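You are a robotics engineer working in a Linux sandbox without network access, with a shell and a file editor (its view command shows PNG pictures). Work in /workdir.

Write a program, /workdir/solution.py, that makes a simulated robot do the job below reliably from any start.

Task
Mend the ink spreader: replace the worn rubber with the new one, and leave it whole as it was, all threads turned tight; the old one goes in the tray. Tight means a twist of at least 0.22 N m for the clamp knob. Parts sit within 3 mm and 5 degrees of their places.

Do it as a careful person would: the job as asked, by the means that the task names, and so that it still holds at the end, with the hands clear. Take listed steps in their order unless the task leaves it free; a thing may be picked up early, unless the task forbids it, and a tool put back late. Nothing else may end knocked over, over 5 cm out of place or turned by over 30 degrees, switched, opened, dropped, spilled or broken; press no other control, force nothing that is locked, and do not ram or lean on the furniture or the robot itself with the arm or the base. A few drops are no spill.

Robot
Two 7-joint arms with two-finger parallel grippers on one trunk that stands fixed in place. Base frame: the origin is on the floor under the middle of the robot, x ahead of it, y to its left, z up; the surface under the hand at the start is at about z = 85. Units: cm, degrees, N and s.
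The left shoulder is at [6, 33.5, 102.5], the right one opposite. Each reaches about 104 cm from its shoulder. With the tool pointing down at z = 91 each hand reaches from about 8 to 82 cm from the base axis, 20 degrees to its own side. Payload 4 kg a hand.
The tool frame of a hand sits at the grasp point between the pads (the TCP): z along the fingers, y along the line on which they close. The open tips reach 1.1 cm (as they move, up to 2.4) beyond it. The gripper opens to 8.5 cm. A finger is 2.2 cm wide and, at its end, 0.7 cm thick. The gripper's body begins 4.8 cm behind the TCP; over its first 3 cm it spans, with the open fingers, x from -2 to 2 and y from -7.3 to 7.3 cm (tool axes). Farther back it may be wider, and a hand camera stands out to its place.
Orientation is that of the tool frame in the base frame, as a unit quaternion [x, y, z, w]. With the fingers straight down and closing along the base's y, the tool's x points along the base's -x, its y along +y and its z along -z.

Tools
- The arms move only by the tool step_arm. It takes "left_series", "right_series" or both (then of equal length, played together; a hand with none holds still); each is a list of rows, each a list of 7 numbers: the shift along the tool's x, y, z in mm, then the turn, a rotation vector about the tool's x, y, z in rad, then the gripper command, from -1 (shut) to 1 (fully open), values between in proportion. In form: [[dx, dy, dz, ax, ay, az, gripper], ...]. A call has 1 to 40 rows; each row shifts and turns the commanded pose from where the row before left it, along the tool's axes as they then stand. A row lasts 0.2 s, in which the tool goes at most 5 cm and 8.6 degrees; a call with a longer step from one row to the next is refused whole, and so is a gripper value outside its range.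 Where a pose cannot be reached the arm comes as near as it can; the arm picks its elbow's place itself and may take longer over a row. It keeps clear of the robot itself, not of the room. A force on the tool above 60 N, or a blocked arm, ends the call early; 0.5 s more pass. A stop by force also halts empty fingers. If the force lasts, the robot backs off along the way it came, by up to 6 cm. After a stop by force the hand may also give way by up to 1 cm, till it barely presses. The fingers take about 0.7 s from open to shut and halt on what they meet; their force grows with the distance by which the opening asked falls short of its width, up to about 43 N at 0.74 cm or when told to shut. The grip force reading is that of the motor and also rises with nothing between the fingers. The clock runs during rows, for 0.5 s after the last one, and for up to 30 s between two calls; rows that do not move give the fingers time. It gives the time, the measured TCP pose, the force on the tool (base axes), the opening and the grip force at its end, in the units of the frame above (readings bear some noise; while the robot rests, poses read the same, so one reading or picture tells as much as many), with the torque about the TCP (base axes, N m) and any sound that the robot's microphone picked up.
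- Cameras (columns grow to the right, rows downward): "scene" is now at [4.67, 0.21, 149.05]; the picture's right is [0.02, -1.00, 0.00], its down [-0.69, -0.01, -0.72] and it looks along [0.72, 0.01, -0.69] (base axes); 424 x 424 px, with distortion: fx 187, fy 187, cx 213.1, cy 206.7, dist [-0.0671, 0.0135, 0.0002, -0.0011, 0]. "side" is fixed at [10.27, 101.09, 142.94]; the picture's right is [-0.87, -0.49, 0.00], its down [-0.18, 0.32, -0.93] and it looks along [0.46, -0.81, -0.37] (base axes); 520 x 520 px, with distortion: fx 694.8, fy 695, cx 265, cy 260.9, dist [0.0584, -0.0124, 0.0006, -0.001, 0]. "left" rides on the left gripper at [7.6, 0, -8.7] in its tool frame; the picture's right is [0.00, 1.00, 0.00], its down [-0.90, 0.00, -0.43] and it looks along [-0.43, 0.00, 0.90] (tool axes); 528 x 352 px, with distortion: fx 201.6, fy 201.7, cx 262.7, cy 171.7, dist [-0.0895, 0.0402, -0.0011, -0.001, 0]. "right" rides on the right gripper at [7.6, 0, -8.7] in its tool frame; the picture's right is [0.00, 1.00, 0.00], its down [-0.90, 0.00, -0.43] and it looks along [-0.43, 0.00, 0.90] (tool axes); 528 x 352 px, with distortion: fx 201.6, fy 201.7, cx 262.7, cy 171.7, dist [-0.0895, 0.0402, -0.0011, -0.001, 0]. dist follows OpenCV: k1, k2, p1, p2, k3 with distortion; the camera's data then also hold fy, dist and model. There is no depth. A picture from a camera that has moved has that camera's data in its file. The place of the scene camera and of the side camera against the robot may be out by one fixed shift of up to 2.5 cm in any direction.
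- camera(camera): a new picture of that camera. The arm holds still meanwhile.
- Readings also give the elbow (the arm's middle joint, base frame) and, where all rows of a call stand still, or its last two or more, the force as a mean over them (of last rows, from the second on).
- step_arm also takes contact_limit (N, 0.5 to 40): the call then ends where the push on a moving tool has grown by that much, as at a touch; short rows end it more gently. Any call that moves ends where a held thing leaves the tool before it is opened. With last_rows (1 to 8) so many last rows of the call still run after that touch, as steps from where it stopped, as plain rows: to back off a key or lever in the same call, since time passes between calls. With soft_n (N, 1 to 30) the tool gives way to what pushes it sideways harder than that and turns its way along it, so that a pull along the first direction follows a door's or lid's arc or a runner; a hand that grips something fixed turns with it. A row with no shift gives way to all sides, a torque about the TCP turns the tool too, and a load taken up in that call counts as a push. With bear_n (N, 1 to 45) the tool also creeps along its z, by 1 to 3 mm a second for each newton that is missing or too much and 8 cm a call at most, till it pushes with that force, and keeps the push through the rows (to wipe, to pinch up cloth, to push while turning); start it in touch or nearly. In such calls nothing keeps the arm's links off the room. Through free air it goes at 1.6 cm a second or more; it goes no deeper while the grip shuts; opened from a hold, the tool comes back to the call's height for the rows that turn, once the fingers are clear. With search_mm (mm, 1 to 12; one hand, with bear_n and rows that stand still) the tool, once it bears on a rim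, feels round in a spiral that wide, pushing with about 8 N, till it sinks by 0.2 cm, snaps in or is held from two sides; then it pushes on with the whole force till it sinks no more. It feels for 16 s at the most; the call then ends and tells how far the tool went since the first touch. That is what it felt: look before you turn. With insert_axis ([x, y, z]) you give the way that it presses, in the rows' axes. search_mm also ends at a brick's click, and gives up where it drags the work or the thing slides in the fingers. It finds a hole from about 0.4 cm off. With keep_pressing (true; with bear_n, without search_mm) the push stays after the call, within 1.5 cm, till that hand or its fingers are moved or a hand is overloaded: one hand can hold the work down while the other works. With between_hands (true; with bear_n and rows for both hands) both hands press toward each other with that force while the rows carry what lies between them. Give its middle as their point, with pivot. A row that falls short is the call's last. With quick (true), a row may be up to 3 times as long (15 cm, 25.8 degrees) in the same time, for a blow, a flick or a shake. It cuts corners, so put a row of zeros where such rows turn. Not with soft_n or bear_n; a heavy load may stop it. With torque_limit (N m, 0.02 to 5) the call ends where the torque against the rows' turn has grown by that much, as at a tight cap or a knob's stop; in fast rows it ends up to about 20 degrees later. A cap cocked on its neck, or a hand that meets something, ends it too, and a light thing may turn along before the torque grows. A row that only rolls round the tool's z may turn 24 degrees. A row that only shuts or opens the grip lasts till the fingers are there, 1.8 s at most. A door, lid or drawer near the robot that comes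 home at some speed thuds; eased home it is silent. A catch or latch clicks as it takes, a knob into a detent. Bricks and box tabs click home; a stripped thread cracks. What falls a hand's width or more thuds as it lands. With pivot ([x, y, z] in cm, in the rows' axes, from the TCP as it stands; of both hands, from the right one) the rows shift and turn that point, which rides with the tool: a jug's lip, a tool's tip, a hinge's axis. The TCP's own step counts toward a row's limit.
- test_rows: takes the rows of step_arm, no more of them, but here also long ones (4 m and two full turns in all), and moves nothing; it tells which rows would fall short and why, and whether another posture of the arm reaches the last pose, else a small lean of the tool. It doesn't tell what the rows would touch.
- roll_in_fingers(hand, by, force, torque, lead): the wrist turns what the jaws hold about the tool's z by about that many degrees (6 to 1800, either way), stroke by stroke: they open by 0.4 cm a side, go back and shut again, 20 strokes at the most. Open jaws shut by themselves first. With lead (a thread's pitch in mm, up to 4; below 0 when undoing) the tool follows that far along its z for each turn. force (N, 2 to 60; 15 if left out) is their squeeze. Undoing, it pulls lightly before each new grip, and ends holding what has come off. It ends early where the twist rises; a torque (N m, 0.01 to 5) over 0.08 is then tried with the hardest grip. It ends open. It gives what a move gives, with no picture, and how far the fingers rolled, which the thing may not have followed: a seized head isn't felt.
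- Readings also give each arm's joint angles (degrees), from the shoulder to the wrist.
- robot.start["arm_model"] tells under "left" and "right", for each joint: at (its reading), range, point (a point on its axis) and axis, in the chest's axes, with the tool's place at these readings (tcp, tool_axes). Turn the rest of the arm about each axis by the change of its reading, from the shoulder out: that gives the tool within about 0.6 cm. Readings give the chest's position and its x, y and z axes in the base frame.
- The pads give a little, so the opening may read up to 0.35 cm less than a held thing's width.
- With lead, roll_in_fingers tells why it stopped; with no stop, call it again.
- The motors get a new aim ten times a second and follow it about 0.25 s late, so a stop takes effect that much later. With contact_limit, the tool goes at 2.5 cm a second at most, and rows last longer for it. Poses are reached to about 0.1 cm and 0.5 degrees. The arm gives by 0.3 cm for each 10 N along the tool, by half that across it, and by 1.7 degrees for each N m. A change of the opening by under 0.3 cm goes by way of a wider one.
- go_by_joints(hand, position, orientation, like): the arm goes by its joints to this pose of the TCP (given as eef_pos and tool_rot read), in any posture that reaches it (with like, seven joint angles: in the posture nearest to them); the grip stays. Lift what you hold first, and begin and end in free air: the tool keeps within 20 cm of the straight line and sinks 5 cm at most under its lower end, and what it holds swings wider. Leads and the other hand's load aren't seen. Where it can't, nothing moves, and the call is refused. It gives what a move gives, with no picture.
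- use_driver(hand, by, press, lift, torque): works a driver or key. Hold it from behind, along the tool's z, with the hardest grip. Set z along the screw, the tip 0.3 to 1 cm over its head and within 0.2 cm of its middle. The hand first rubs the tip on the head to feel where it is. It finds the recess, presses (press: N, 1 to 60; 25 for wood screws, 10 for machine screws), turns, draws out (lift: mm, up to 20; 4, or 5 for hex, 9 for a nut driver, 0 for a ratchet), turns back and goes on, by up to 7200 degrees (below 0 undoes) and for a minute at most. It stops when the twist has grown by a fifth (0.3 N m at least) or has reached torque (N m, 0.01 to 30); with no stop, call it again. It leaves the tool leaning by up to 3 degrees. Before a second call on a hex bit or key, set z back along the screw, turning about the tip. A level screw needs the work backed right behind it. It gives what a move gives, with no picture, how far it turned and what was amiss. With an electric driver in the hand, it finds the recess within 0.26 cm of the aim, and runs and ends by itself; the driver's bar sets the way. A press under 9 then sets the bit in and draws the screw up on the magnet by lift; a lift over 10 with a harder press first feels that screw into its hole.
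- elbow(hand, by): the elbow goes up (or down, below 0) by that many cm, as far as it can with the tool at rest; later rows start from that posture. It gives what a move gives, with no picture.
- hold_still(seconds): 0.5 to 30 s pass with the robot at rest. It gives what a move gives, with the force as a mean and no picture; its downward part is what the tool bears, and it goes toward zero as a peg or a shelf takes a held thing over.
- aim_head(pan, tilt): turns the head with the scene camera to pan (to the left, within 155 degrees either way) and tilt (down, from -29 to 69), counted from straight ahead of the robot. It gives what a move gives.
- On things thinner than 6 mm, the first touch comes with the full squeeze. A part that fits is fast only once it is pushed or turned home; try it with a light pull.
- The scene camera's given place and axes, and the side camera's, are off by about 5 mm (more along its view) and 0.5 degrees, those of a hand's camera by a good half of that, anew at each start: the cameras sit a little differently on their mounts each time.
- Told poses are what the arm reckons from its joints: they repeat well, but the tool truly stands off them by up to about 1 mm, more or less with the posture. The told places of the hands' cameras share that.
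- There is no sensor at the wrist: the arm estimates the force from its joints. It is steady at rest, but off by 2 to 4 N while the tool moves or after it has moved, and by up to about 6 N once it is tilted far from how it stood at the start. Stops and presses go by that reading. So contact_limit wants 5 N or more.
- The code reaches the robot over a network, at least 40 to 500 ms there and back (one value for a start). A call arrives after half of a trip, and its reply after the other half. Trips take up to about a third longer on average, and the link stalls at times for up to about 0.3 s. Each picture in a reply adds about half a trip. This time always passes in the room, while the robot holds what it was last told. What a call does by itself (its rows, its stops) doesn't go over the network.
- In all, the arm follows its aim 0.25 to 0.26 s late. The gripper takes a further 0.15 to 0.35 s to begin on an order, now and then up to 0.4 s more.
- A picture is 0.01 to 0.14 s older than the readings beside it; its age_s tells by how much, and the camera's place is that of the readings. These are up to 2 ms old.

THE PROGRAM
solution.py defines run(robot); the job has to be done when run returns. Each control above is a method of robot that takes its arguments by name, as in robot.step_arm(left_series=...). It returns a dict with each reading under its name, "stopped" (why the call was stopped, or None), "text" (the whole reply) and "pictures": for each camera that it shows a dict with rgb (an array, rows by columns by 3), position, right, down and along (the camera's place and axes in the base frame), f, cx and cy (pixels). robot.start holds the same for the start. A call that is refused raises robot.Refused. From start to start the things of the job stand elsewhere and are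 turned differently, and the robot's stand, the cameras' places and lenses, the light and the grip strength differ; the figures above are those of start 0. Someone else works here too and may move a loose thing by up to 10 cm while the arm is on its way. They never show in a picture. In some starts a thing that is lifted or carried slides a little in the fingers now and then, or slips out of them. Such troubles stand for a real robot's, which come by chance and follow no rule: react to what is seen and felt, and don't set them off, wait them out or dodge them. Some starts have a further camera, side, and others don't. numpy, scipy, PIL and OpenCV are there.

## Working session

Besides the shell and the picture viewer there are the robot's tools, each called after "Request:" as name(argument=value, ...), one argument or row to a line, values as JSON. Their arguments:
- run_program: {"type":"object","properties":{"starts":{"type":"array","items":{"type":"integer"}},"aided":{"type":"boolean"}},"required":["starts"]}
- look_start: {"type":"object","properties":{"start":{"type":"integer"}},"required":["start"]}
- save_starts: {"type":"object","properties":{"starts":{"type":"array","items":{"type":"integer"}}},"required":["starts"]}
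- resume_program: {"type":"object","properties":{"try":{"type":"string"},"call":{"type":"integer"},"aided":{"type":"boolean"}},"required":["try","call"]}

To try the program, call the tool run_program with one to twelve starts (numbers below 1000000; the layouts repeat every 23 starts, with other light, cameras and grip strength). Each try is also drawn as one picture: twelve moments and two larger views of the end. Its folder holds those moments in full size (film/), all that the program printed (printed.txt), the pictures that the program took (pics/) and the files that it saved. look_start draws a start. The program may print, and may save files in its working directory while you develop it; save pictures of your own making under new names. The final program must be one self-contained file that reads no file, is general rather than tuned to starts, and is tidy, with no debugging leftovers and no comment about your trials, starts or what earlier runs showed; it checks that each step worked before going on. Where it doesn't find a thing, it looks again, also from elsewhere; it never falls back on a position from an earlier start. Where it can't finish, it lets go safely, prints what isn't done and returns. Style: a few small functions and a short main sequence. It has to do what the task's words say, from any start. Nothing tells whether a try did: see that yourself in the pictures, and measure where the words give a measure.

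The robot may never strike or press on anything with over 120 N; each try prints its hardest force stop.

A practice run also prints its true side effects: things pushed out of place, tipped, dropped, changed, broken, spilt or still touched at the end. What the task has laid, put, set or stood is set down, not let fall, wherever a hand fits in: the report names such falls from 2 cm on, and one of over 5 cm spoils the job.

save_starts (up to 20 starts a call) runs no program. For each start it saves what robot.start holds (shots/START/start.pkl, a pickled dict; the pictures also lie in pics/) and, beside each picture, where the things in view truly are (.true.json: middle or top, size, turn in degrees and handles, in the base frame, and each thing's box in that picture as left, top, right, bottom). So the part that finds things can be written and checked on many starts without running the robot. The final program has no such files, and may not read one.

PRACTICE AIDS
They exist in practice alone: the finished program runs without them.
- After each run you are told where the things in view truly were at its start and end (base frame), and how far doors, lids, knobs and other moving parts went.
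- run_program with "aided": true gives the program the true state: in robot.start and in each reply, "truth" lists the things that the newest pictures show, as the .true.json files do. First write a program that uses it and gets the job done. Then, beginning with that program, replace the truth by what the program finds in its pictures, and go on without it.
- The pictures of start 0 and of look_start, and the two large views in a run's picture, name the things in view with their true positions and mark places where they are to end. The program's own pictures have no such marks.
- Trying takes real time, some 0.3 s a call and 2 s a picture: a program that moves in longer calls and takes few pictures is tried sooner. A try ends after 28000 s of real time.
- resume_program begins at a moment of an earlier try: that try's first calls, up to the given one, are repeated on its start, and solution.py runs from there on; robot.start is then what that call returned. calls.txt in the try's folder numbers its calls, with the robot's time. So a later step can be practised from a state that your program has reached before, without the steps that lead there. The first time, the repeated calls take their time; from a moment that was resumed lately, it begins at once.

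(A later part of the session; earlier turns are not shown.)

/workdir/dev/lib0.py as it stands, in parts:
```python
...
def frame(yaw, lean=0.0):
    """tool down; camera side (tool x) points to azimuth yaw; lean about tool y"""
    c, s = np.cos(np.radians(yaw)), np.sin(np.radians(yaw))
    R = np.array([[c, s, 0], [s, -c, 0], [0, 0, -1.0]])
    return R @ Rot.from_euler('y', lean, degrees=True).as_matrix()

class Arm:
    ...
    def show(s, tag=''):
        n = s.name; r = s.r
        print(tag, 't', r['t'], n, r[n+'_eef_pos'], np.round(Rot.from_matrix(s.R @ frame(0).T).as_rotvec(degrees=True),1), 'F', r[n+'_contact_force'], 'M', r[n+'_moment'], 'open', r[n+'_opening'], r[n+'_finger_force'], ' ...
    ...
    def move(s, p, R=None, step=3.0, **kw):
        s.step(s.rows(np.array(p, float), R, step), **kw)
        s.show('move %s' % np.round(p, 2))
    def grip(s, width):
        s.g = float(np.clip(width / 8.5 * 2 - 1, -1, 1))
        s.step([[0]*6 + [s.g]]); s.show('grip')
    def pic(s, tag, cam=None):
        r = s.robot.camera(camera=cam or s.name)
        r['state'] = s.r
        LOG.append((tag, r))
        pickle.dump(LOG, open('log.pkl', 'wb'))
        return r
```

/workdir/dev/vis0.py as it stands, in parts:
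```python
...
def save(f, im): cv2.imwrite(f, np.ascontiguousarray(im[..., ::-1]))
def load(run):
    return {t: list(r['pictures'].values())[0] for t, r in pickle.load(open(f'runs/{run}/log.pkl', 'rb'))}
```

View /workdir/dev/a.png

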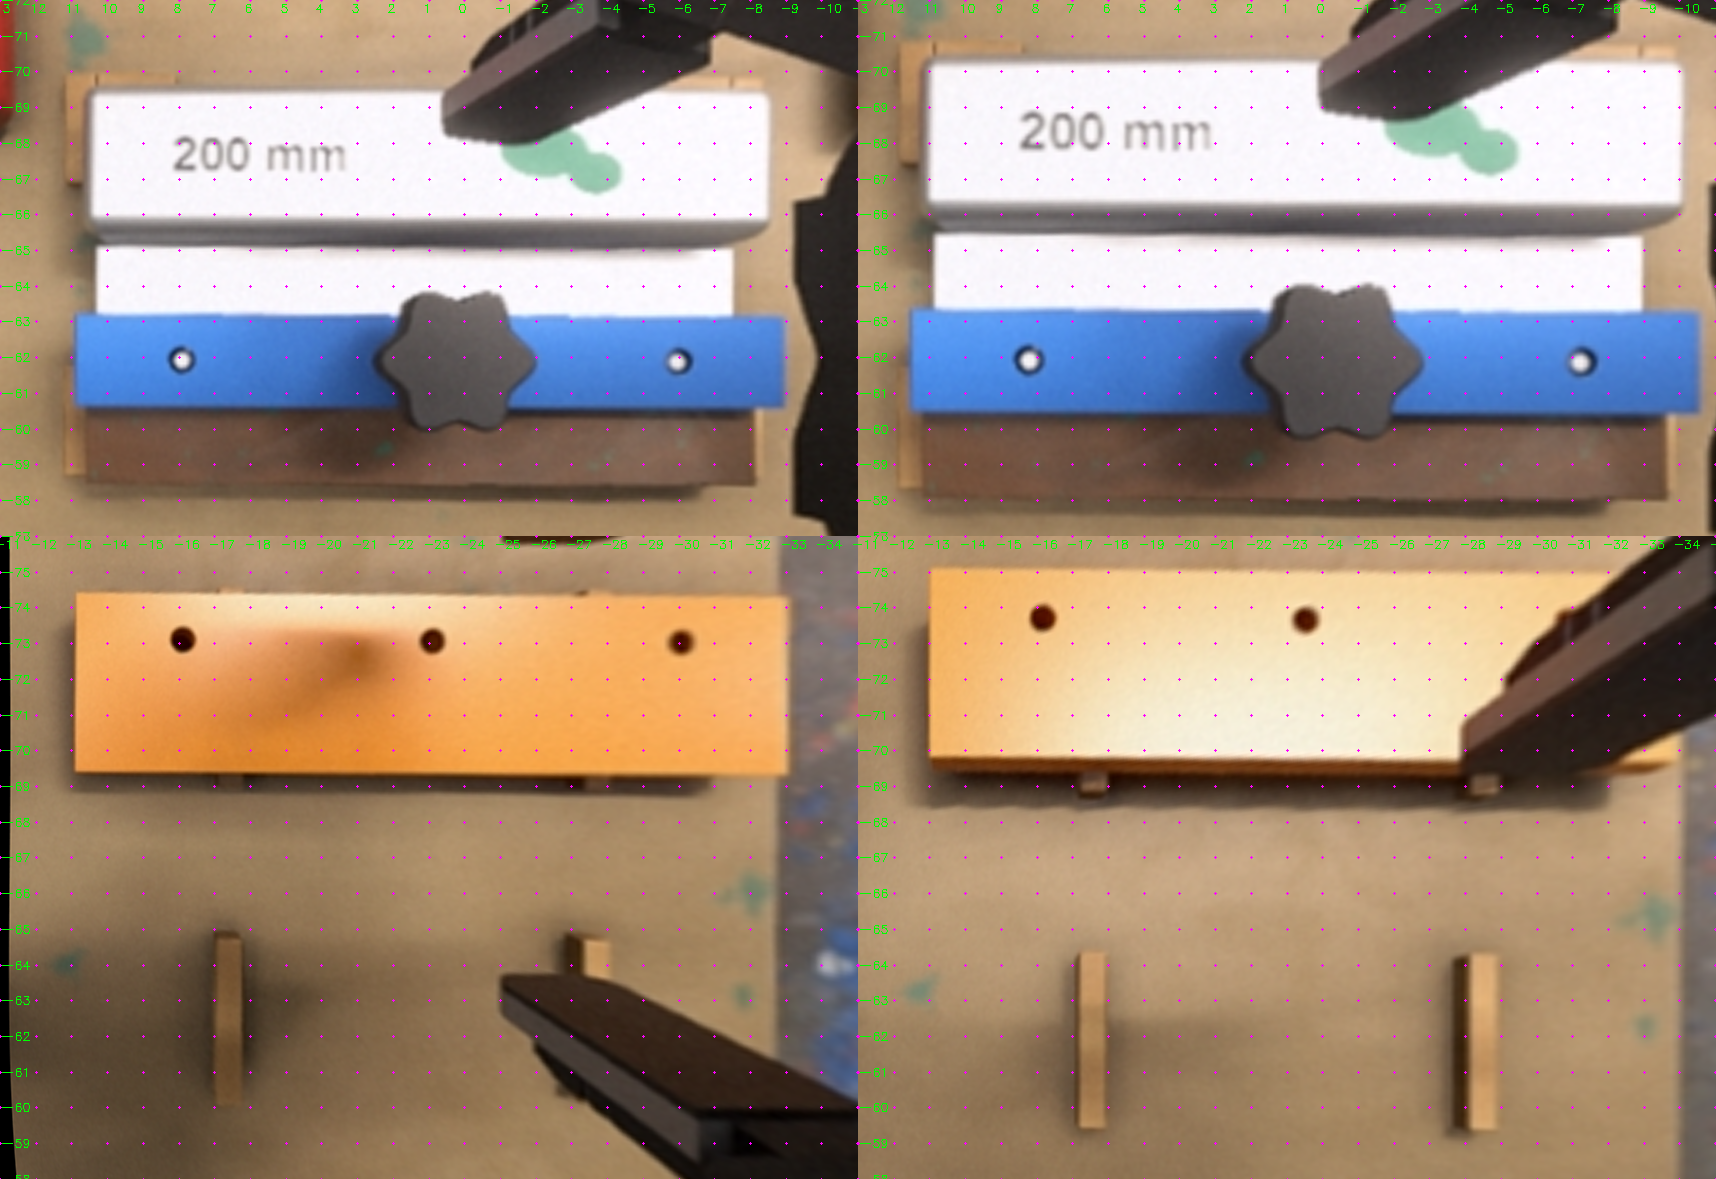

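```bash
cd /workdir && cat >> dev/lib0.py <<'E'
def truth(r, names=('clamp knob', 'clamp bar', 'worn rubber', 'new rubber', 'spreader holder')):
    for t in r.get('truth', []):
        if t['name'] in names: print('    T', t['name'], t['centre'], t['yaw'], t['tilt'])
def extra(r):
    skip = ('left_', 'right_', 'chest', 'head', 't:')
    print('   >>', ' | '.join(l for l in r['text'].splitlines() if not l.startswith(skip)))
E
cat dev/lib0.py > solution.py; cat >> solution.py <<'E'

def run(robot):
    L, R = Arm(robot, 'left'), Arm(robot, 'right')
    R.move([40, -30, 110], frame(135))
    L.r = R.r
    L.move([62, 1, 98], frame(270))
    L.grip(5.0)
    L.move([62, 1, 92], frame(270), step=1.5)
    L.move([62, 1, 92], frame(270), step=1.5)
    L.pic('pre'); L.pic('s', 'side')
    for k in range(8):
        L.r = robot.roll_in_fingers(hand='left', by=-360, lead=-1.0, force=30)
        L.show('roll'); extra(L.r)
        truth(L.pic('roll%d' % k), ['clamp knob', 'spreader holder'])
        if L.r['left_finger_force'] > 5: break
    L.pic('s', 'side')
E
```

```text
(no output)
```

Request:
run_program(
  starts=[0],
  aided=true,
)

```text
start 0: the program ran to its end; ended at 258 s after 22 calls; force stops 0; side effects: sq knob is still touched; picture: runs/005_start0/film.png
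truly, at the start (base frame, cm): new rubber middle [72.0, -23.0, 87.4], turned -90.0 degrees; clamp bar middle [62.0, 1.0, 88.4], turned -90.0 degrees; clamp knob middle [62.0, 1.0, 90.2], turned -90.0 degrees; worn rubber middle [60.8, 1.0, 87.4], turned -90.0 degrees; tray top [73.5, 25.0, 86.6], turned -90.0 degrees; spreader holder middle [64.7, 1.0, 87.9], turned -90.0 degrees; tray middle [73.5, 25.0, 87.4], turned -90.0 degrees; spreader parts board middle [65.0, 1.0, 86.0], turned -90.0 degrees
truly, at the end (base frame, cm): new rubber middle [72.0, -23.0, 87.4], turned -90.0 degrees; clamp bar middle [62.0, 1.0, 88.4], turned -90.0 degrees; clamp knob middle [62.0, 1.0, 91.3], turned 141.0 degrees; worn rubber middle [60.8, 1.0, 87.4], turned -90.0 degrees; tray top [73.5, 25.0, 86.6], turned -90.0 degrees; spreader holder middle [64.7, 1.0, 87.9], turned -90.0 degrees; spreader parts board middle [65.0, 1.0, 86.0], turned -90.0 degrees; tray middle [73.5, 25.0, 87.4], turned -90.0 degrees; spreader leaflet middle [96.7, 7.9, 98.3], turned -91.0 degrees; fabric panel middle [97.0, -24.2, 85.0], its own corners [[82.7, -28.9, 85.0], [111.6, -27.9, 85.0], [111.2, -16.9, 85.0], [82.3, -17.9, 85.0]], 100% lying open
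8] open 5.04 0.1 J [27.0, 53.0, -7.1, 46.2, 5.4, 80.9, 57.9] stop None []
move [62  1 92] t 9.2 left [61.94, 0.95, 92.0] [  0.1   0.3 -90.2] F [0.7, 0.1, 1.4] M [-0.14, 0.28, 0.11] open 5.04 0.0 J [27.3, 53.1, -6.9, 46.1, 5.7, 81.2, 57.7] stop None []
roll t 38.4 left [62.01, 0.86, 92.09] [-0.4  0.5 90.1] F [1.1, -0.3, 0.7] M [-0.14, 0.29, -0.03] open 4.77 0.0 J [38.0, 53.4, 24.2, 47.2, -19.9, 82.4, -110.4] stop None []
   >> fingers rolled: -360.0 | strokes: 3
    T clamp knob [62.0, 1.0, 90.3] -90.0 0
    T spreader holder [64.7, 1.0, 87.9] -90.0 0
roll t 77.7 left [61.91, 0.97, 92.27] [-1.7 -0.6 90. ] F [0.8, -0.3, -0.4] M [-0.04, 0.21, 0.09] open 4.77 0.0 J [37.9, 51.6, 21.4, 50.1, -16.9, 79.2, -111.3] stop None []
   >> fingers rolled: -360.0 | strokes: 3
    T clamp knob [61.9, 1.0, 90.4] -90.0 0
    T spreader holder [64.6, 1.0, 87.9] -90.0 0
roll t 117.7 left [61.91, 0.91, 92.38] [-0.4 -0.8 89.8] F [-0.1, -0.8, -0.1] M [-0.02, 0.11, 0.01] open 4.77 0.2 J [37.2, 52.5, 20.1, 47.6, -15.5, 81.4, -112.2] stop None []
   >> fingers rolled: -360.0 | strokes: 3
    T clamp knob [61.9, 1.0, 90.5] -90.0 0
    T spreader holder [64.6, 1.0, 87.9] -90.0 0
roll t 157.1 left [61.95, 0.91, 92.49] [ 0.5 -0.1 90.1] F [0.8, -0.3, 1.7] M [-0.09, 0.2, 0.04] open 4.77 0.1 J [36.3, 53.3, 19.0, 45.5, -15.0, 83.4, -113.0] stop None []
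   >> fingers rolled: -360.0 | strokes: 3
    T clamp knob [61.9, 1.0, 90.6] -89.0 0
    T spreader holder [64.6, 1.0, 87.9] -90.0 0
roll t 196.3 left [61.97, 0.88, 92.58] [-0.1  1.1 90.2] F [1.0, 0.9, 1.7] M [-0.24, 0.2, 0.08] open 4.77 0.0 J [35.4, 53.1, 17.8, 45.7, -15.2, 83.2, -112.7] stop None []
   >> fingers rolled: -360.0 | strokes: 3
    T clamp knob [61.9, 1.0, 90.7] -89.0 0
    T spreader holder [64.6, 1.0, 87.9] -90.0 0
roll t 235.9 left [61.99, 0.9, 92.63] [-0.8  0.1 90.5] F [0.3, -0.5, 0.8] M [-0.05, 0.23, 0.04] open 4.77 0.0 J [36.0, 52.2, 18.0, 47.4, -14.6, 81.4, -113.2] stop None []
   >> fingers rolled: -360.0 | strokes: 3
    T clamp knob [62.0, 1.0, 90.8] -89.0 0
    T spreader holder [64.7, 1.0, 87.9] -90.0 0
roll t 257.1 left [61.97, 0.9, 93.24] [-9.000e-01 -1.000e-01  1.403e+02] F [0.2, -0.3, -0.1] M [-0.07, 0.17, -0.07] open 3.2 42.3 J [39.6, 52.8, 27.8, 47.0, -21.9, 83.4, -159.8] stop it has come off its thread and is still held []
   >> fingers rolled: -230.0 | strokes: 2 | stopped: it has come off its thread and is still held
    T clamp knob [62.0, 1.0, 91.3] 141.0 1
    T spreader holder [64.7, 1.0, 87.9] -90.0 0
```

```bash
cd /workdir && ls runs runs/005_start0/pics | tr '\n' ' '; cat runs/005_start0/calls.txt | tail -5; cat > dev/t.py <<'E'
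import sys; sys.path.insert(0,'dev')
from vis0 import *
P=load('005_start0')
a=cv2.resize(P['pre']['rgb'],None,fx=1.6,fy=1.6,interpolation=cv2.INTER_CUBIC)
b=cv2.resize(P['roll6']['rgb'],None,fx=1.6,fy=1.6,interpolation=cv2.INTER_CUBIC)
c=cv2.resize(P['s']['rgb'][220:361,190:401],(a.shape[1],a.shape[0]),interpolation=cv2.INTER_CUBIC)
d=cv2.resize(P['roll0']['rgb'],None,fx=1.6,fy=1.6,interpolation=cv2.INTER_CUBIC)
save('dev/a.png',np.vstack([np.hstack([a,b]),np.hstack([c,d])]))
E
python3 dev/t.py
```

```text
runs: 003_start0 004_start0 005_start0  runs/005_start0/pics: 000_left.json 000_left.png 000_right.json 000_right.png 000_scene.json 000_scene.png 000_side.json 000_side.png 007_left.json 007_left.png 008_side.json 008_side.png 011_left.json 011_left.png 014_left.json 014_left.png 017_left.json 017_left.png 020_left.json 020_left.png 023_left.json 023_left.png 026_left.json 026_left.png 029_left.json 029_left.png 030_side.json 030_side.png 18 235.9 s roll_in_fingers
19 236.1 s camera
20 257.1 s roll_in_fingers
21 257.2 s camera
22 257.4 s camera
```

View /workdir/dev/a.png

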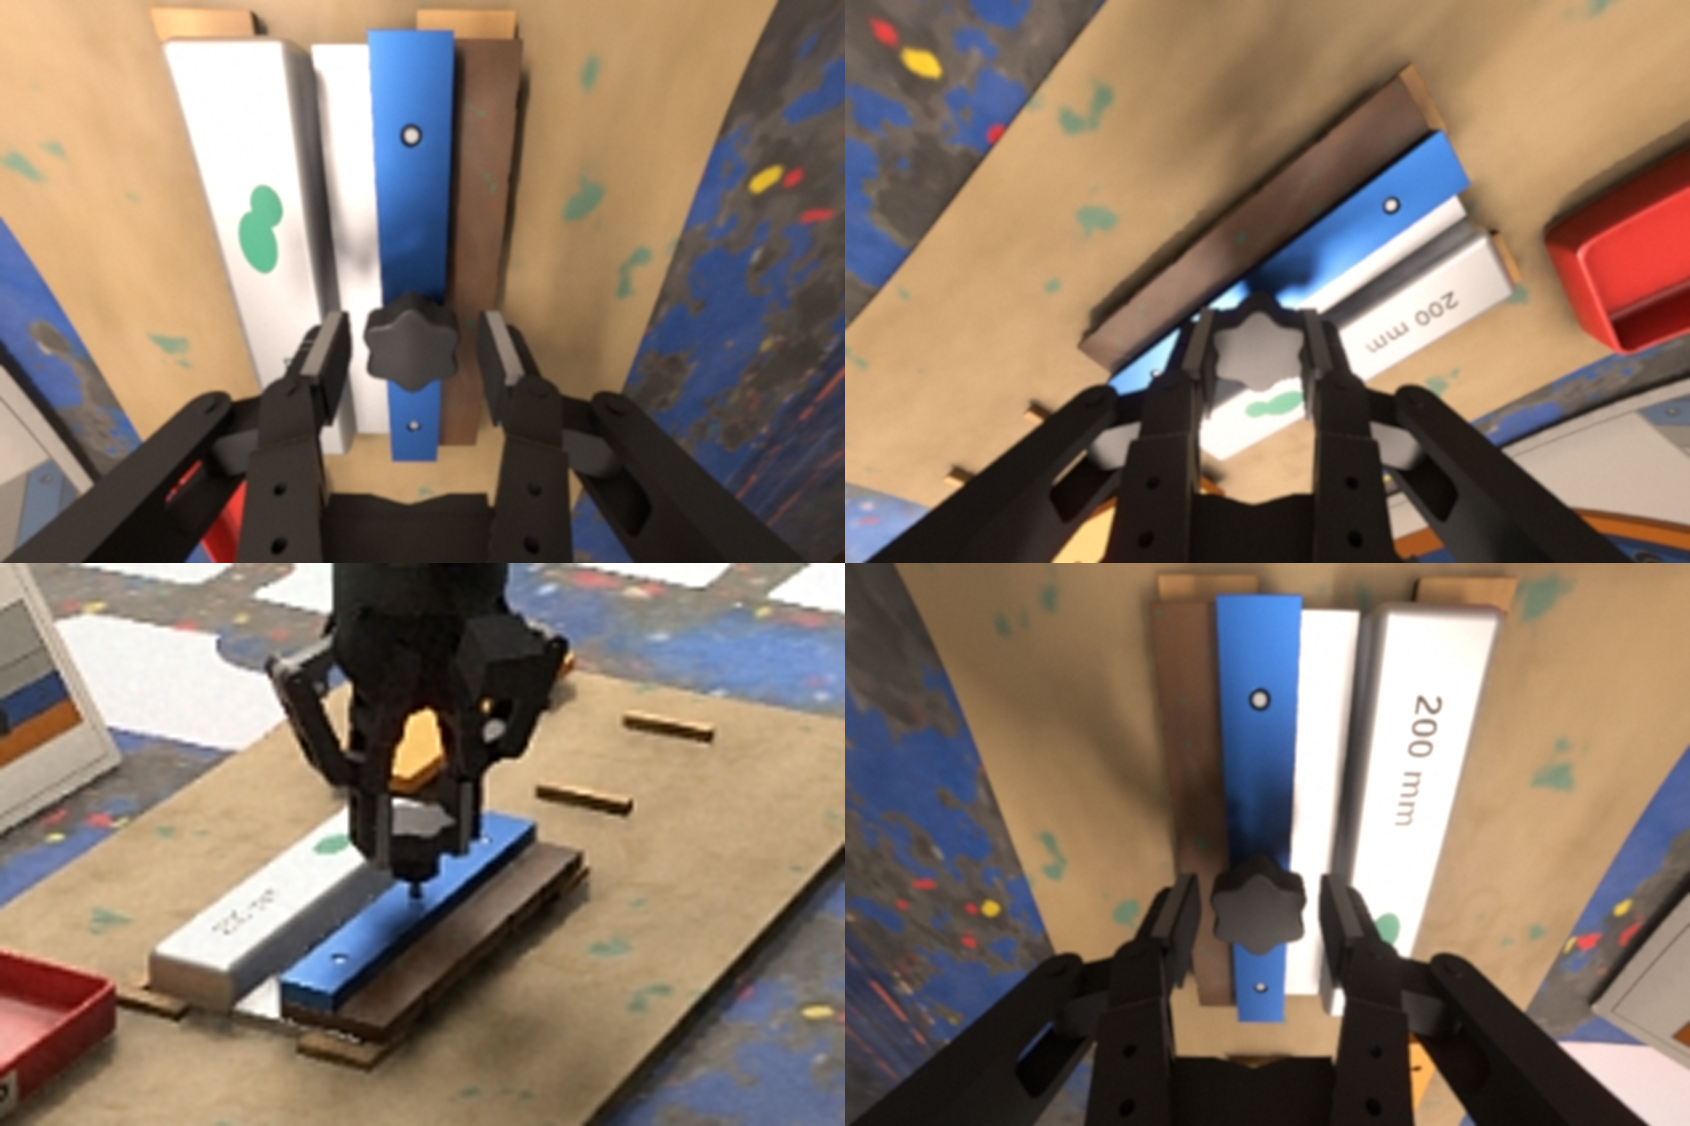

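```bash
cd /workdir && ls -la --time-style=full-iso runs/005_start0 runs/004_start0 | cut -c30-; 
cat dev/lib0.py > solution.py; cat >> solution.py <<'E'

def run(robot):
    L, R = Arm(robot, 'left'), Arm(robot, 'right')
    L.g = -1
    def T(a, tag, names=None):
        r = a.pic(tag)
        truth(r) if names is None else truth(r, names)
    L.show('start')
    L.move(L.p + [0, 0, 3])
    L.move([57, 20, 96], frame(180), step=2); T(L, 'knobheld', ['clamp knob'])
    L.move([57, 20, 90.2], frame(180), step=1)
    L.move([57, 20, 88.8], frame(180), step=0.2, contact_limit=5); extra(L.r)
    L.grip(6.0)
    L.move([57, 20, 96]); T(L, 'knobparked', ['clamp knob'])
    L.move([50, 30, 100], frame(270))
    R.r = L.r
    R.move([62, 1, 96], frame(90)); R.grip(4.2); T(R, 'bar_above', ['clamp bar'])
    R.move([62, 1, 90.4], frame(90), step=1); R.move([62, 1, 90.4], frame(90)); T(R, 'bar_pre', ['clamp bar'])
    R.grip(0); T(R, 'bar_grip', ['clamp bar'])
    R.move(R.p + [0, 0, 3], step=0.4); T(R, 'bar_lift')
    R.move([62, -23, 93], frame(90), step=2); T(R, 'bar_carry', ['clamp bar'])
    R.move([62, -23, 90], frame(90), step=1)
    R.move([62, -23, 89], frame(90), step=0.2, contact_limit=5); extra(R.r)
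    R.grip(4.2)
    R.move([62, -23, 96]); T(R, 'bar_parked', ['clamp bar'])
    L.r = R.r
    L.move([60.8, 1, 96], frame(270)); L.grip(6.3); T(L, 'old_above', ['worn rubber'])
    L.move([60.8, 1, 89.25], frame(270), step=1); L.move([60.8, 1, 89.25], frame(270)); T(L, 'old_pre', ['worn rubber'])
    L.grip(0); T(L, 'old_grip', ['worn rubber'])
    L.move(L.p + [0, 0, 4], step=0.4); T(L, 'old_lift')
    L.move([73.5, 25, 93], frame(270), step=2); T(L, 'old_carry', ['worn rubber'])
    L.move([73.5, 25, 89.5], frame(270), step=1)
    L.move([73.5, 25, 88.3], frame(270), step=0.2, contact_limit=5); extra(L.r)
    L.grip(5.7)
    L.move([73.5, 25, 94], step=1); T(L, 'old_parked', ['worn rubber'])
    L.move([55, 30, 100], frame(270))
    R.r = L.r
    R.move([62, 1, 96], frame(90)); T(R, 'holder', ['spreader holder'])
    R.move([62, 1, 93], frame(90, 15)); T(R, 'holder2', ['spreader holder'])
    R.move([72, -23, 95], frame(90)); R.grip(6.5); T(R, 'new_above', ['new rubber'])
    R.move([72, -23, 89.25], frame(90), step=1); R.move([72, -23, 89.25], frame(90))
    R.grip(0); T(R, 'new_grip', ['new rubber'])
    R.move(R.p + [0, 0, 4], step=0.6)
    R.move([60.8, 1, 93], frame(90), step=2); T(R, 'new_carry')
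    R.move([60.8, 1, 92.1], frame(90), step=2); T(R, 'new_over'); R.pic('s', 'side')
E
```

```text
096 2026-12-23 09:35:42.541640395 +0000 .
096 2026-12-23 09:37:44.109645523 +0000 ..
326 1970-01-01 00:00:00.000000000 +0000 calls.txt
096 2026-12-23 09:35:42.533640395 +0000 film
135 1970-01-01 00:00:00.000000000 +0000 film.png
359 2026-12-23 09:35:34.738786311 +0000 log.pkl
096 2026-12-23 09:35:34.726402863 +0000 pics
920 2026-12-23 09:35:33.428145354 +0000 printed.txt
757 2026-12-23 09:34:59.982736792 +0000 solution.py



096 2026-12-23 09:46:01.837666516 +0000 .
096 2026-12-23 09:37:44.109645523 +0000 ..
442 1970-01-01 00:00:00.000000000 +0000 calls.txt
096 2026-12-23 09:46:01.829666516 +0000 film
091 1970-01-01 00:00:00.000000000 +0000 film.png
759 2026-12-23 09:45:32.747737950 +0000 log.pkl
096 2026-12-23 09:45:32.735127601 +0000 pics
144 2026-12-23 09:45:31.412000495 +0000 printed.txt
050 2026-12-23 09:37:44.118048111 +0000 solution.py
```

Request:
resume_program(
  try="005_start0",
  call=20,
  aided=true,
)

```text
start 0: the program crashed; ended at 302 s after 40 calls; force stops 0; side effects: none; picture: runs/006_start0/film.png
truly, at the start (base frame, cm): new rubber middle [72.0, -23.0, 87.4], turned -90.0 degrees; clamp bar middle [62.0, 1.0, 88.4], turned -90.0 degrees; clamp knob middle [62.0, 1.0, 90.2], turned -90.0 degrees; worn rubber middle [60.8, 1.0, 87.4], turned -90.0 degrees; tray top [73.5, 25.0, 86.6], turned -90.0 degrees; spreader holder middle [64.7, 1.0, 87.9], turned -90.0 degrees; tray middle [73.5, 25.0, 87.4], turned -90.0 degrees; spreader parts board middle [65.0, 1.0, 86.0], turned -90.0 degrees
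truly, at the end (base frame, cm): new rubber middle [72.0, -23.0, 87.4], turned -90.0 degrees; clamp bar middle [62.0, -23.0, 87.5], turned -90.0 degrees; clamp knob middle [56.9, 20.1, 87.5], turned -180.0 degrees; worn rubber middle [60.8, 1.0, 87.4], turned -90.0 degrees; tray top [73.5, 25.0, 86.6], turned -90.0 degrees; tray middle [73.5, 25.0, 87.4], turned -90.0 degrees; spreader holder middle [64.7, 1.0, 87.9], turned -90.0 degrees; spreader parts board middle [65.0, 1.0, 86.0], turned -90.0 degrees; small squeegee middle [53.7, 57.0, 88.4], turned -90.0 degrees; fabric panel middle [97.0, -24.2, 85.0], its own corners [[82.7, -28.9, 85.0], [111.6, -27.9, 85.0], [111.2, -16.9, 85.0], [82.3, -17.9, 85.0]], 100% lying open; sample screen middle [72.5, 57.0, 86.3], turned -90.0 degrees; dotted fabric panel middle [90.5, -53.3, 85.0], its own corners [[83.9, -39.5, 85.0], [83.7, -66.6, 85.0], [94.7, -67.2, 85.0], [94.7, -40.1, 85.0]], 100% lying open
 [-1.000e-01 -1.000e-01 -1.379e+02] F [0.5, 0.8, 2.9] M [-0.1, 0.06, 0.0] open 6.37 0.0 J [47.7, 72.2, 117.4, 85.7, -72.2, 117.4, -175.3] stop None []
move [60.8   1.   89.25] t 295.8 left [53.58, 24.58, 97.8] [-0.000e+00 -1.000e-01 -1.379e+02] F [-0.1, 1.0, 2.7] M [-0.15, -0.04, 0.01] open 6.37 0.1 J [47.8, 72.2, 117.4, 85.9, -72.1, 117.4, -175.2] stop None []
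    T worn rubber [60.8, 1.0, 87.4] -90.0 0
grip t 297.7 left [53.61, 24.52, 97.77] [   0.3   -0.3 -137.5] F [-0.6, 0.9, 2.7] M [-0.26, -0.13, -0.01] open 0.0 32.9 J [48.0, 72.2, 117.6, 86.2, -72.3, 117.2, -175.6] stop None []
    T worn rubber [60.8, 1.0, 87.4] -90.0 0
move [ 53.61  24.52 101.77] t 299.6 left [53.48, 24.65, 99.29] [   0.4   -0.4 -138.1] F [-0.8, 0.6, 2.2] M [-0.21, 0.08, -0.05] open 0.0 32.4 J [47.8, 70.5, 117.9, 84.8, -71.1, 117.8, -175.4] stop None []
    T new rubber [72.0, -23.0, 87.4] -90.0 0
    T clamp bar [62.0, -23.0, 87.5] -90.0 0
    T clamp knob [56.9, 20.1, 87.5] -180.0 0
    T worn rubber [60.8, 1.0, 87.4] -90.0 0
    T spreader holder [64.7, 1.0, 87.9] -90.0 0
move [73.5 25.  93. ] t 300.6 left [53.46, 24.76, 99.17] [   0.4   -0.4 -138.1] F [-0.9, 0.5, 2.4] M [-0.19, 0.04, 0.08] open 0.0 32.8 J [47.7, 70.6, 117.8, 85.0, -71.1, 117.7, -175.2] stop None []
    T worn rubber [60.8, 1.0, 87.4] -90.0 0
move [73.5 25.  89.5] t 301.6 left [53.57, 24.87, 99.16] [   0.4   -0.4 -138.1] F [-0.8, 0.2, 2.0] M [-0.21, 0.0, 0.05] open 0.0 33.2 J [47.5, 70.5, 117.7, 84.8, -71.2, 117.7, -175.2] stop None []
Traceback (most recent call last):
  File "solution.py", line 85, in run
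    L.move([73.5, 25, 88.3], frame(270), step=0.2, contact_limit=5); extra(L.r)
    ~~~~~~^^^^^^^^^^^^^^^^^^^^^^^^^^^^^^^^^^^^^^^^^^^^^^^^^^^^^^^^^
  File "solution.py", line 36, in move
    s.step(s.rows(np.array(p, float), R, step), **kw)
    ~~~~~~^^^^^^^^^^^^^^^^^^^^^^^^^^^^^^^^^^^^^^^^^^^
  File "solution.py", line 33, in step
    s.r = s.robot.step_arm(**{s.name + '_series': rows}, **kw)
          ~~~~~~~~~~~~~~~~^^^^^^^^^^^^^^^^^^^^^^^^^^^^^^^^^^^^
Refused: the rows must be a list of 1 to 40 entries
```

```bash
cd /workdir && head -24 runs/006_start0/printed.txt | cut -c1-230; cat runs/006_start0/calls.txt | tr '\n' ';'; ls -la --time-style=full-iso runs/006_start0 | cut -c30-
```

```text
start t 257.1 left [62.0, 0.91, 93.24] [-9.000e-01 -1.000e-01  1.403e+02] F [0.2, -0.3, -0.1] M [-0.07, 0.17, -0.07] open 3.2 43.0 J [39.6, 52.8, 27.8, 47.0, -21.9, 83.4, -159.8] stop it has come off its thread and is still held [
move [62.    0.91 96.24] t 258.1 left [62.0, 0.98, 96.21] [-9.000e-01 -1.000e-01  1.403e+02] F [-0.2, -0.5, 0.3] M [-0.05, 0.02, -0.09] open 3.2 42.8 J [38.9, 52.1, 28.0, 42.8, -21.6, 88.0, -160.6] stop None []
move [57 20 96] t 260.7 left [56.91, 19.94, 96.02] [  -0.     0.4 -180. ] F [-0.4, -1.4, 0.3] M [0.1, -0.03, 0.08] open 3.2 42.8 J [40.2, 38.3, 46.9, 78.1, -27.7, 75.3, -172.6] stop None []
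    T clamp knob [56.8, 20.0, 94.1] -180.0 0
move [57.  20.  90.2] t 262.8 left [57.05, 19.98, 90.22] [  0.2   0.4 180. ] F [-1.4, -0.9, 0.4] M [0.0, -0.14, 0.17] open 3.2 42.9 J [39.1, 41.9, 44.7, 83.2, -30.7, 67.6, -169.9] stop None []
move [57.  20.  88.8] t 264.9 left [56.97, 20.01, 89.37] [  0.2   0.4 179.9] F [-1.5, -1.0, 1.6] M [0.08, -0.12, 0.18] open 3.2 42.5 J [39.0, 42.4, 44.4, 84.0, -31.2, 66.5, -169.5] stop stopped in row 7 (left hand): the force on t
   >> left joints allow a turn about the tool's z of: [360.0, -20.0] | stopped in row 7 (left hand): the force on the tool changed by as much as was asked; the commanded pose now lies on the row's line, as far along as the tool go
grip t 266.4 left [56.97, 20.01, 89.38] [  0.2   0.4 179.9] F [-1.3, -0.9, 1.0] M [0.04, -0.14, 0.16] open 6.05 0.1 J [39.0, 42.4, 44.4, 84.0, -31.2, 66.5, -169.5] stop None []
move [57 20 96] t 267.6 left [57.02, 20.0, 96.04] [  0.    0.2 179.9] F [-0.7, 1.4, 0.6] M [-0.29, 0.03, -0.09] open 6.05 0.0 J [39.6, 38.4, 46.5, 77.8, -27.9, 75.5, -172.4] stop None []
    T clamp knob [56.9, 20.1, 87.5] -180.0 0
move [ 50  30 100] t 269.9 left [53.64, 24.68, 97.9] [ 1.000e-01 -1.000e-01 -1.379e+02] F [0.2, 0.8, 0.5] M [-0.19, 0.12, 0.1] open 6.05 0.0 J [47.6, 72.2, 117.7, 85.8, -72.2, 117.5, -175.1] stop None []
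move [62  1 96] t 273.3 right [62.02, 1.06, 96.03] [ 0.   0.1 90.1] F [-0.8, 1.2, 1.6] M [-0.13, -0.14, 0.03] open 8.51 0.1 J [31.6, 54.1, 1.2, 36.1, -0.9, 89.7, 59.2] stop None []
grip t 274.8 right [61.99, 1.06, 96.08] [-0.1 -0.1 90.2] F [0.3, 1.0, 0.9] M [-0.12, -0.19, 0.09] open 4.19 0.1 J [31.5, 54.0, 1.2, 36.4, -0.9, 89.6, 59.3] stop None []
    T clamp bar [62.0, 1.0, 88.4] -90.0 0
move [62.   1.  90.4] t 276.8 right [61.97, 1.01, 90.37] [ 0.   0.  90.2] F [0.1, 1.2, 1.3] M [-0.25, 0.03, -0.07] open 4.19 0.0 J [32.1, 55.0, 2.8, 44.7, -2.3, 80.4, 60.1] stop None []
move [62.   1.  90.4] t 277.7 right [61.95, 0.99, 90.37] [-0.1 -0.1 89.7] F [0.6, 1.2, 1.4] M [-0.36, 0.08, 0.0] open 4.19 0.0 J [32.2, 54.9, 2.9, 44.9, -2.4, 80.2, 59.6] stop None []
    T clamp bar [62.0, 1.0, 88.4] -90.0 0
grip t 279.8 right [62.01, 0.98, 90.35] [ 0.   0.  89.7] F [-1.1, 1.7, 1.8] M [-0.46, -0.26, -0.14] open 2.59 42.8 J [32.1, 55.0, 2.9, 44.6, -2.4, 80.4, 59.6] stop None []
    T clamp bar [62.0, 1.0, 88.4] -90.0 0
move [62.01  0.98 93.35] t 282.2 right [62.0, 0.99, 93.45] [ 0.   0.  89.7] F [-1.5, 1.9, -0.7] M [-0.32, -0.41, -0.04] open 2.59 42.5 J [32.0, 54.2, 2.7, 40.6, -2.2, 85.2, 59.5] stop None []
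    T new rubber [72.0, -23.0, 87.4] -90.0 0
    T clamp bar [62.0, 1.0, 91.5] -90.0 0
    T clamp knob [56.9, 20.1, 87.5] -180.0 0
    T worn rubber [60.8, 1.0, 87.4] -90.0 0
1 2.0 s step_arm;2 5.5 s step_arm;3 6.9 s step_arm;4 8.3 s step_arm;5 9.2 s step_arm;6 9.3 s camera;7 9.5 s camera;8 38.4 s roll_in_fingers;9 38.6 s camera;10 77.7 s roll_in_fingers;11 77.9 s camera;12 117.7 s roll_in_fingers;13 117.8 s camera;14 157.1 s roll_in_fingers;15 157.2 s camera;16 196.3 s roll_in_fingers;17 196.5 s camera;18 235.9 s roll_in_fingers;19 236.1 s camera;20 257.1 s roll_in_fingers;21 258.1 s step_arm;22 260.7 s step_arm;23 260.9 s camera;24 262.8 s step_arm;25 264.9 s step_arm;26 266.4 s step_arm;27 267.6 s step_arm;28 267.7 s camera;29 269.9 s step_arm;30 273.3 s step_arm;31 274.8 s step_arm;32 274.9 s camera;33 276.8 s step_arm;34 277.7 s step_arm;35 277.8 s camera;36 279.8 s step_arm;37 279.9 s camera;38 282.2 s step_arm;39 282.4 s camera;40 285.5 s step_arm;41 285.6 s camera;42 287.0 s step_arm;43 289.0 s step_arm;44 290.2 s step_arm;45 291.5 s step_arm;46 291.6 s camera;47 292.5 s step_arm;48 293.9 s step_arm;49 294.1 s camera;50 295.0 s step_arm;51 295.8 s step_arm;52 296.0 s camera;53 297.7 s step_arm;54 297.8 s camera;55 299.6 s step_arm;56 299.7 s camera;57 300.6 s step_arm;58 300.7 s camera;59 301.6 s step_arm;
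096 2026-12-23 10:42:16.753808864 +0000 .
096 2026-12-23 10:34:35.517789410 +0000 ..
160 1970-01-01 00:00:00.000000000 +0000 calls.txt
096 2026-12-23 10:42:16.745808864 +0000 film
988 1970-01-01 00:00:00.000000000 +0000 film.png
430 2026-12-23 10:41:45.345807540 +0000 log.pkl
096 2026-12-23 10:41:45.333016510 +0000 pics
896 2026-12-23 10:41:46.748280212 +0000 printed.txt
848 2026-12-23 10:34:35.522991146 +0000 solution.py
```

```bash
cd /workdir && cat > dev/lib0.py <<'E'
import pickle, time
import numpy as np
from scipy.spatial.transform import Rotation as Rot

LOG = []
S = {}
def frame(yaw, lean=0.0):
    c, s = np.cos(np.radians(yaw)), np.sin(np.radians(yaw))
    R = np.array([[c, s, 0], [s, -c, 0], [0, 0, -1.0]])
    return R @ Rot.from_euler('y', lean, degrees=True).as_matrix()

class Arm:
    def __init__(s, robot, name):
        s.robot, s.name, s.g = robot, name, 1.0
        S['r'] = robot.start
    @property
    def r(s): return S['r']
    @r.setter
    def r(s, v): S['r'] = v
    @property
    def p(s): return np.array(s.r[s.name + '_eef_pos'], float)
    @property
    def R(s): return Rot.from_quat(s.r[s.name + '_tool_rot']).as_matrix()
    @property
    def az(s):
        q7 = s.r[s.name + '_joint angles'][6]
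        guess = 340 - q7 if s.name == 'left' else 20 + q7
        y = s.R[:, 1]
        a = np.degrees(np.arctan2(y[0], -y[1]))
        return guess + (a - guess + 180) % 360 - 180
    def show(s, tag=''):
        n = s.name; r = s.r
        print(tag, 't', r['t'], n[0], r[n+'_eef_pos'], 'az %.1f' % s.az, np.round(Rot.from_matrix(frame(s.az).T @ s.R).as_rotvec(degrees=True),1)[:2].tolist(), 'F', r[n+'_contact_force'], 'M', r[n+'_moment'], 'op', r[n+'_opening'], r[n+'_finger_force'], 'J', [round(x) for x in r[n+'_joint angles']], (r['stopped'] or '')[:60])
    def rows(s, p, az=None, lean=0, step=3.0):
        p0, az0 = s.p, s.az
        az = az0 if az is None else az
        t0 = Rot.from_matrix(frame(az0).T @ s.R).as_rotvec()
        t1 = np.array([0, np.radians(lean), 0])
        n = int(max(1, np.ceil(np.linalg.norm(p - p0) / step), np.ceil((abs(az - az0) + np.degrees(np.linalg.norm(t1 - t0))) / 8)))
        Rs = [frame(az0 + (az - az0) * k / n) @ Rot.from_rotvec(t0 + (t1 - t0) * k / n).as_matrix() for k in range(n + 1)]
        return [[*map(float, a.T @ (p - p0) * 10 / n), *map(float, Rot.from_matrix(a.T @ b).as_rotvec()), s.g] for a, b in zip(Rs, Rs[1:])]
    def step(s, rows, **kw):
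        for k in range(0, len(rows), 40):
            s.r = s.robot.step_arm(**{s.name + '_series': rows[k:k+40]}, **kw)
        return s.r
    def move(s, p, az=None, lean=0, step=3.0, **kw):
        s.step(s.rows(np.array(p, float), az, lean, step), **kw)
        s.show('move %s' % np.round(p, 2).tolist())
    def grip(s, width):
        s.g = float(np.clip(width / 8.5 * 2 - 1, -1, 1))
        s.step([[0]*6 + [s.g]]); s.show('grip')
    def pic(s, tag, cam=None):
        r = s.robot.camera(camera=cam or s.name)
        r['state'] = {k: v for k, v in s.r.items() if k != 'pictures'}
        LOG.append((tag, r))
        pickle.dump(LOG, open('log.pkl', 'wb'))
        return r
def truth(r, names=('clamp knob', 'clamp bar', 'worn rubber', 'new rubber', 'spreader holder')):
    print('    T', [(t['name'], t['centre'], t['yaw'], t['tilt']) for t in r.get('truth', []) if t['name'] in names])
def extra(r):
    skip = ('left_', 'right_', 'chest', 'head', 't:')
    print('   >>', ' | '.join(l for l in r['text'].splitlines() if not l.startswith(skip)))
def T(a, tag, names=None):
    r = a.pic(tag)
    truth(r) if names is None else truth(r, names)
E
cat dev/lib0.py > solution.py; cat >> solution.py <<'E'

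def run(robot):
    L, R = Arm(robot, 'left'), Arm(robot, 'right')
    L.g = -1
    L.move(L.p + [0, 0, 3])
    L.move([57, 20, 96], 270, step=2); T(L, 'knobheld', ['clamp knob'])
    L.move([57, 20, 90.2], 270, step=1)
    L.move([57, 20, 88.8], 270, step=0.2, contact_limit=5)
    L.grip(6.0)
    L.move([57, 20, 96]); T(L, 'knobparked', ['clamp knob'])
    L.move([50, 30, 100], 270)
    R.move([62, 1, 96], 90); R.grip(4.2); T(R, 'bar_above', ['clamp bar'])
    R.move([62, 1, 90.4], 90, step=1)
    R.grip(0); T(R, 'bar_grip', ['clamp bar'])
    R.move(R.p + [0, 0, 3], step=0.4); T(R, 'bar_lift')
    R.move([62, -23, 93], 90, step=2)
    R.move([62, -23, 90], 90, step=1)
    R.move([62, -23, 89], 90, step=0.2, contact_limit=5)
    R.grip(4.2)
    R.move([62, -23, 96]); T(R, 'bar_parked', ['clamp bar'])
    L.move([60.8, 1, 96], 270); L.grip(6.3); T(L, 'old_above', ['worn rubber'])
    L.move([60.8, 1, 89.25], 270, step=1); T(L, 'old_pre', ['worn rubber'])
    L.grip(0); T(L, 'old_grip', ['worn rubber'])
    L.move(L.p + [0, 0, 4], step=0.4); T(L, 'old_lift')
    L.move([73.5, 25, 93], 270, step=2); T(L, 'old_carry', ['worn rubber'])
    L.move([73.5, 25, 89.5], 270, step=1)
    L.move([73.5, 25, 88.3], 270, step=0.2, contact_limit=5)
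    L.grip(5.7)
    L.move([73.5, 25, 94], step=1); T(L, 'old_parked', ['worn rubber'])
    L.move([55, 30, 100], 270)
    R.move([62, 1, 96], 90); T(R, 'holder', ['spreader holder'])
    R.move([62, 1, 93], 90, 15); T(R, 'holder2', ['spreader holder'])
    R.move([72, -23, 95], 90); R.grip(6.5); T(R, 'new_above', ['new rubber'])
    R.move([72, -23, 89.25], 90, step=1)
    R.grip(0); T(R, 'new_grip', ['new rubber'])
    R.move(R.p + [0, 0, 4], step=0.6)
    R.move([60.8, 1, 93], 90, step=2); T(R, 'new_carry')
    R.move([60.8, 1, 92.2], 90, step=2); T(R, 'new_over'); R.pic('s', 'side')
    for k in range(2):
        R.r = robot.hold_still(seconds=1); R.show('still')
    R.step([[0]*6+[R.g]]); R.show('zero')
    for d in ([.3,0,0,0,0,0],[.3,0,0,0,0,0],[.3,0,0,0,0,0],[-.9,0,0,0,0,0],[0,.3,0,0,0,0],[0,.3,0,0,0,0],[0,-.6,0,0,0,0],[0,0,0,0,0,.004],[0,0,0,0,0,.004],[0,0,0,0,0,-.008]):
        R.step([d+[R.g]]); R.show(str(d))
    R.move([60.8, 1, 88.9], 90, step=0.2, contact_limit=6); T(R, 'new_in')
E
```

```text
(no output)
```

Request:
resume_program(
  try="005_start0",
  call=20,
  aided=true,
)

```text
start 0: the program ran to its end; ended at 353 s after 71 calls; force stops 0; side effects: sq worn is still touched; sq rubber is still touched; sq scrap is still touched; picture: runs/007_start0/film.png
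truly, at the start (base frame, cm): new rubber middle [72.0, -23.0, 87.4], turned -90.0 degrees; clamp bar middle [62.0, 1.0, 88.4], turned -90.0 degrees; clamp knob middle [62.0, 1.0, 90.2], turned -90.0 degrees; worn rubber middle [60.8, 1.0, 87.4], turned -90.0 degrees; tray top [73.5, 25.0, 86.6], turned -90.0 degrees; spreader holder middle [64.7, 1.0, 87.9], turned -90.0 degrees; tray middle [73.5, 25.0, 87.4], turned -90.0 degrees; spreader parts board middle [65.0, 1.0, 86.0], turned -90.0 degrees
truly, at the end (base frame, cm): new rubber middle [60.8, 1.0, 87.5], turned -90.0 degrees; clamp bar middle [62.0, -23.0, 87.5], turned -90.0 degrees; clamp knob middle [57.0, 20.1, 87.5], turned -90.0 degrees; worn rubber middle [54.9, 30.0, 98.2], turned -90.0 degrees; tray top [54.9, 30.0, 97.7], turned -90.0 degrees; tray middle [54.9, 29.9, 98.5], turned -90.0 degrees; spreader parts board middle [65.0, 1.0, 86.0], turned -90.0 degrees; spreader holder middle [64.7, 1.0, 87.9], turned -90.0 degrees; small squeegee middle [53.7, 57.0, 88.4], turned -90.0 degrees; sample screen middle [72.5, 57.0, 86.3], turned -90.0 degrees; spreader leaflet middle [96.7, 7.9, 98.3], turned -91.0 degrees; fabric panel middle [97.0, -24.2, 85.0], its own corners [[82.7, -28.9, 85.0], [111.6, -27.9, 85.0], [111.2, -16.9, 85.0], [82.3, -17.9, 85.0]], 100% lying open
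, 87.9], -90.0, 0)]
still t 337.5 r [60.78, 1.04, 92.26] az 89.6 [-0.0, -0.2] F [-0.7, 1.0, 0.9] M [-0.11, -0.12, -0.02] op 4.99 42.6 J [32, 53, 1, 46, 0, 81, 58] 
still t 339.2 r [60.78, 1.04, 92.26] az 89.6 [-0.0, -0.2] F [-0.2, 0.8, 0.9] M [-0.07, -0.07, -0.01] op 4.99 41.9 J [32, 53, 1, 46, 0, 81, 58] 
zero t 340.0 r [60.78, 1.04, 92.26] az 89.6 [-0.0, -0.2] F [-0.1, 0.7, 0.7] M [-0.08, -0.03, -0.01] op 4.99 42.4 J [32, 53, 1, 46, 0, 81, 58] 
[0.3, 0, 0, 0, 0, 0] t 340.9 r [60.78, 1.04, 92.26] az 89.6 [-0.0, -0.2] F [0.0, 0.9, 0.8] M [-0.13, -0.04, -0.02] op 4.99 42.7 J [32, 53, 1, 46, 0, 81, 58] 
[0.3, 0, 0, 0, 0, 0] t 341.7 r [60.78, 1.04, 92.26] az 89.6 [-0.0, -0.2] F [-0.2, 0.9, 0.7] M [-0.12, -0.05, -0.01] op 4.99 42.8 J [32, 53, 1, 46, 0, 81, 58] 
[0.3, 0, 0, 0, 0, 0] t 342.5 r [60.78, 1.04, 92.26] az 89.6 [-0.0, -0.2] F [-0.3, 0.8, 0.3] M [-0.13, -0.06, 0.01] op 4.99 42.6 J [32, 53, 1, 46, 0, 81, 58] 
[-0.9, 0, 0, 0, 0, 0] t 343.4 r [60.78, 1.04, 92.26] az 89.6 [-0.0, -0.2] F [-0.2, 0.8, 0.2] M [-0.12, -0.08, 0.02] op 4.99 42.8 J [32, 53, 1, 46, 0, 81, 58] 
[0, 0.3, 0, 0, 0, 0] t 344.2 r [60.78, 1.04, 92.26] az 89.6 [-0.0, -0.2] F [-0.5, 1.0, 0.4] M [-0.16, -0.12, 0.02] op 4.99 42.3 J [32, 53, 1, 46, 0, 81, 58] 
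[0, 0.3, 0, 0, 0, 0] t 345.0 r [60.91, 1.07, 92.32] az 89.6 [-0.0, -0.2] F [-0.7, 1.5, 1.2] M [-0.13, -0.2, 0.08] op 4.99 42.6 J [32, 53, 1, 46, 0, 82, 58] 
[0, -0.6, 0, 0, 0, 0] t 345.9 r [60.77, 1.06, 92.22] az 89.6 [-0.0, -0.2] F [-1.0, 0.7, 0.4] M [-0.06, -0.25, 0.1] op 4.99 42.9 J [32, 53, 1, 46, 0, 81, 58] 
[0, 0, 0, 0, 0, 0.004] t 346.7 r [60.79, 1.05, 92.25] az 89.6 [-0.0, -0.2] F [-0.8, 0.8, -0.1] M [-0.02, -0.2, 0.12] op 4.99 42.2 J [32, 53, 1, 46, 0, 81, 58] 
[0, 0, 0, 0, 0, 0.004] t 347.6 r [60.79, 1.05, 92.24] az 89.6 [-0.0, -0.2] F [-0.7, 0.7, 0.0] M [-0.03, -0.17, 0.13] op 4.99 41.7 J [32, 53, 1, 46, 0, 81, 58] 
[0, 0, 0, 0, 0, -0.008] t 348.4 r [60.79, 1.05, 92.24] az 89.6 [-0.0, -0.2] F [-0.7, 0.8, 0.1] M [-0.04, -0.19, 0.14] op 4.99 43.2 J [32, 53, 1, 46, 0, 81, 58] 
move [60.8, 1.0, 88.9] t 352.6 r [60.85, 1.02, 89.27] az 90.1 [0.0, -0.2] F [-1.0, -0.5, 1.6] M [0.06, -0.14, -0.01] op 4.99 42.2 J [32, 54, 0, 49, 0, 77, 58] stopped in row 17 (right hand): the force on the tool change
    T [('new rubber', [60.8, 1.0, 87.5], -90.0, 0), ('clamp bar', [62.0, -23.0, 87.5], -90.0, 0), ('clamp knob', [57.0, 20.1, 87.5], -90.0, 0), ('worn rubber', [54.9, 30.0, 98.2], -90.0, 1), ('spreader holder', [64.7, 1.0, 87.9], -90.0, 0)]
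```

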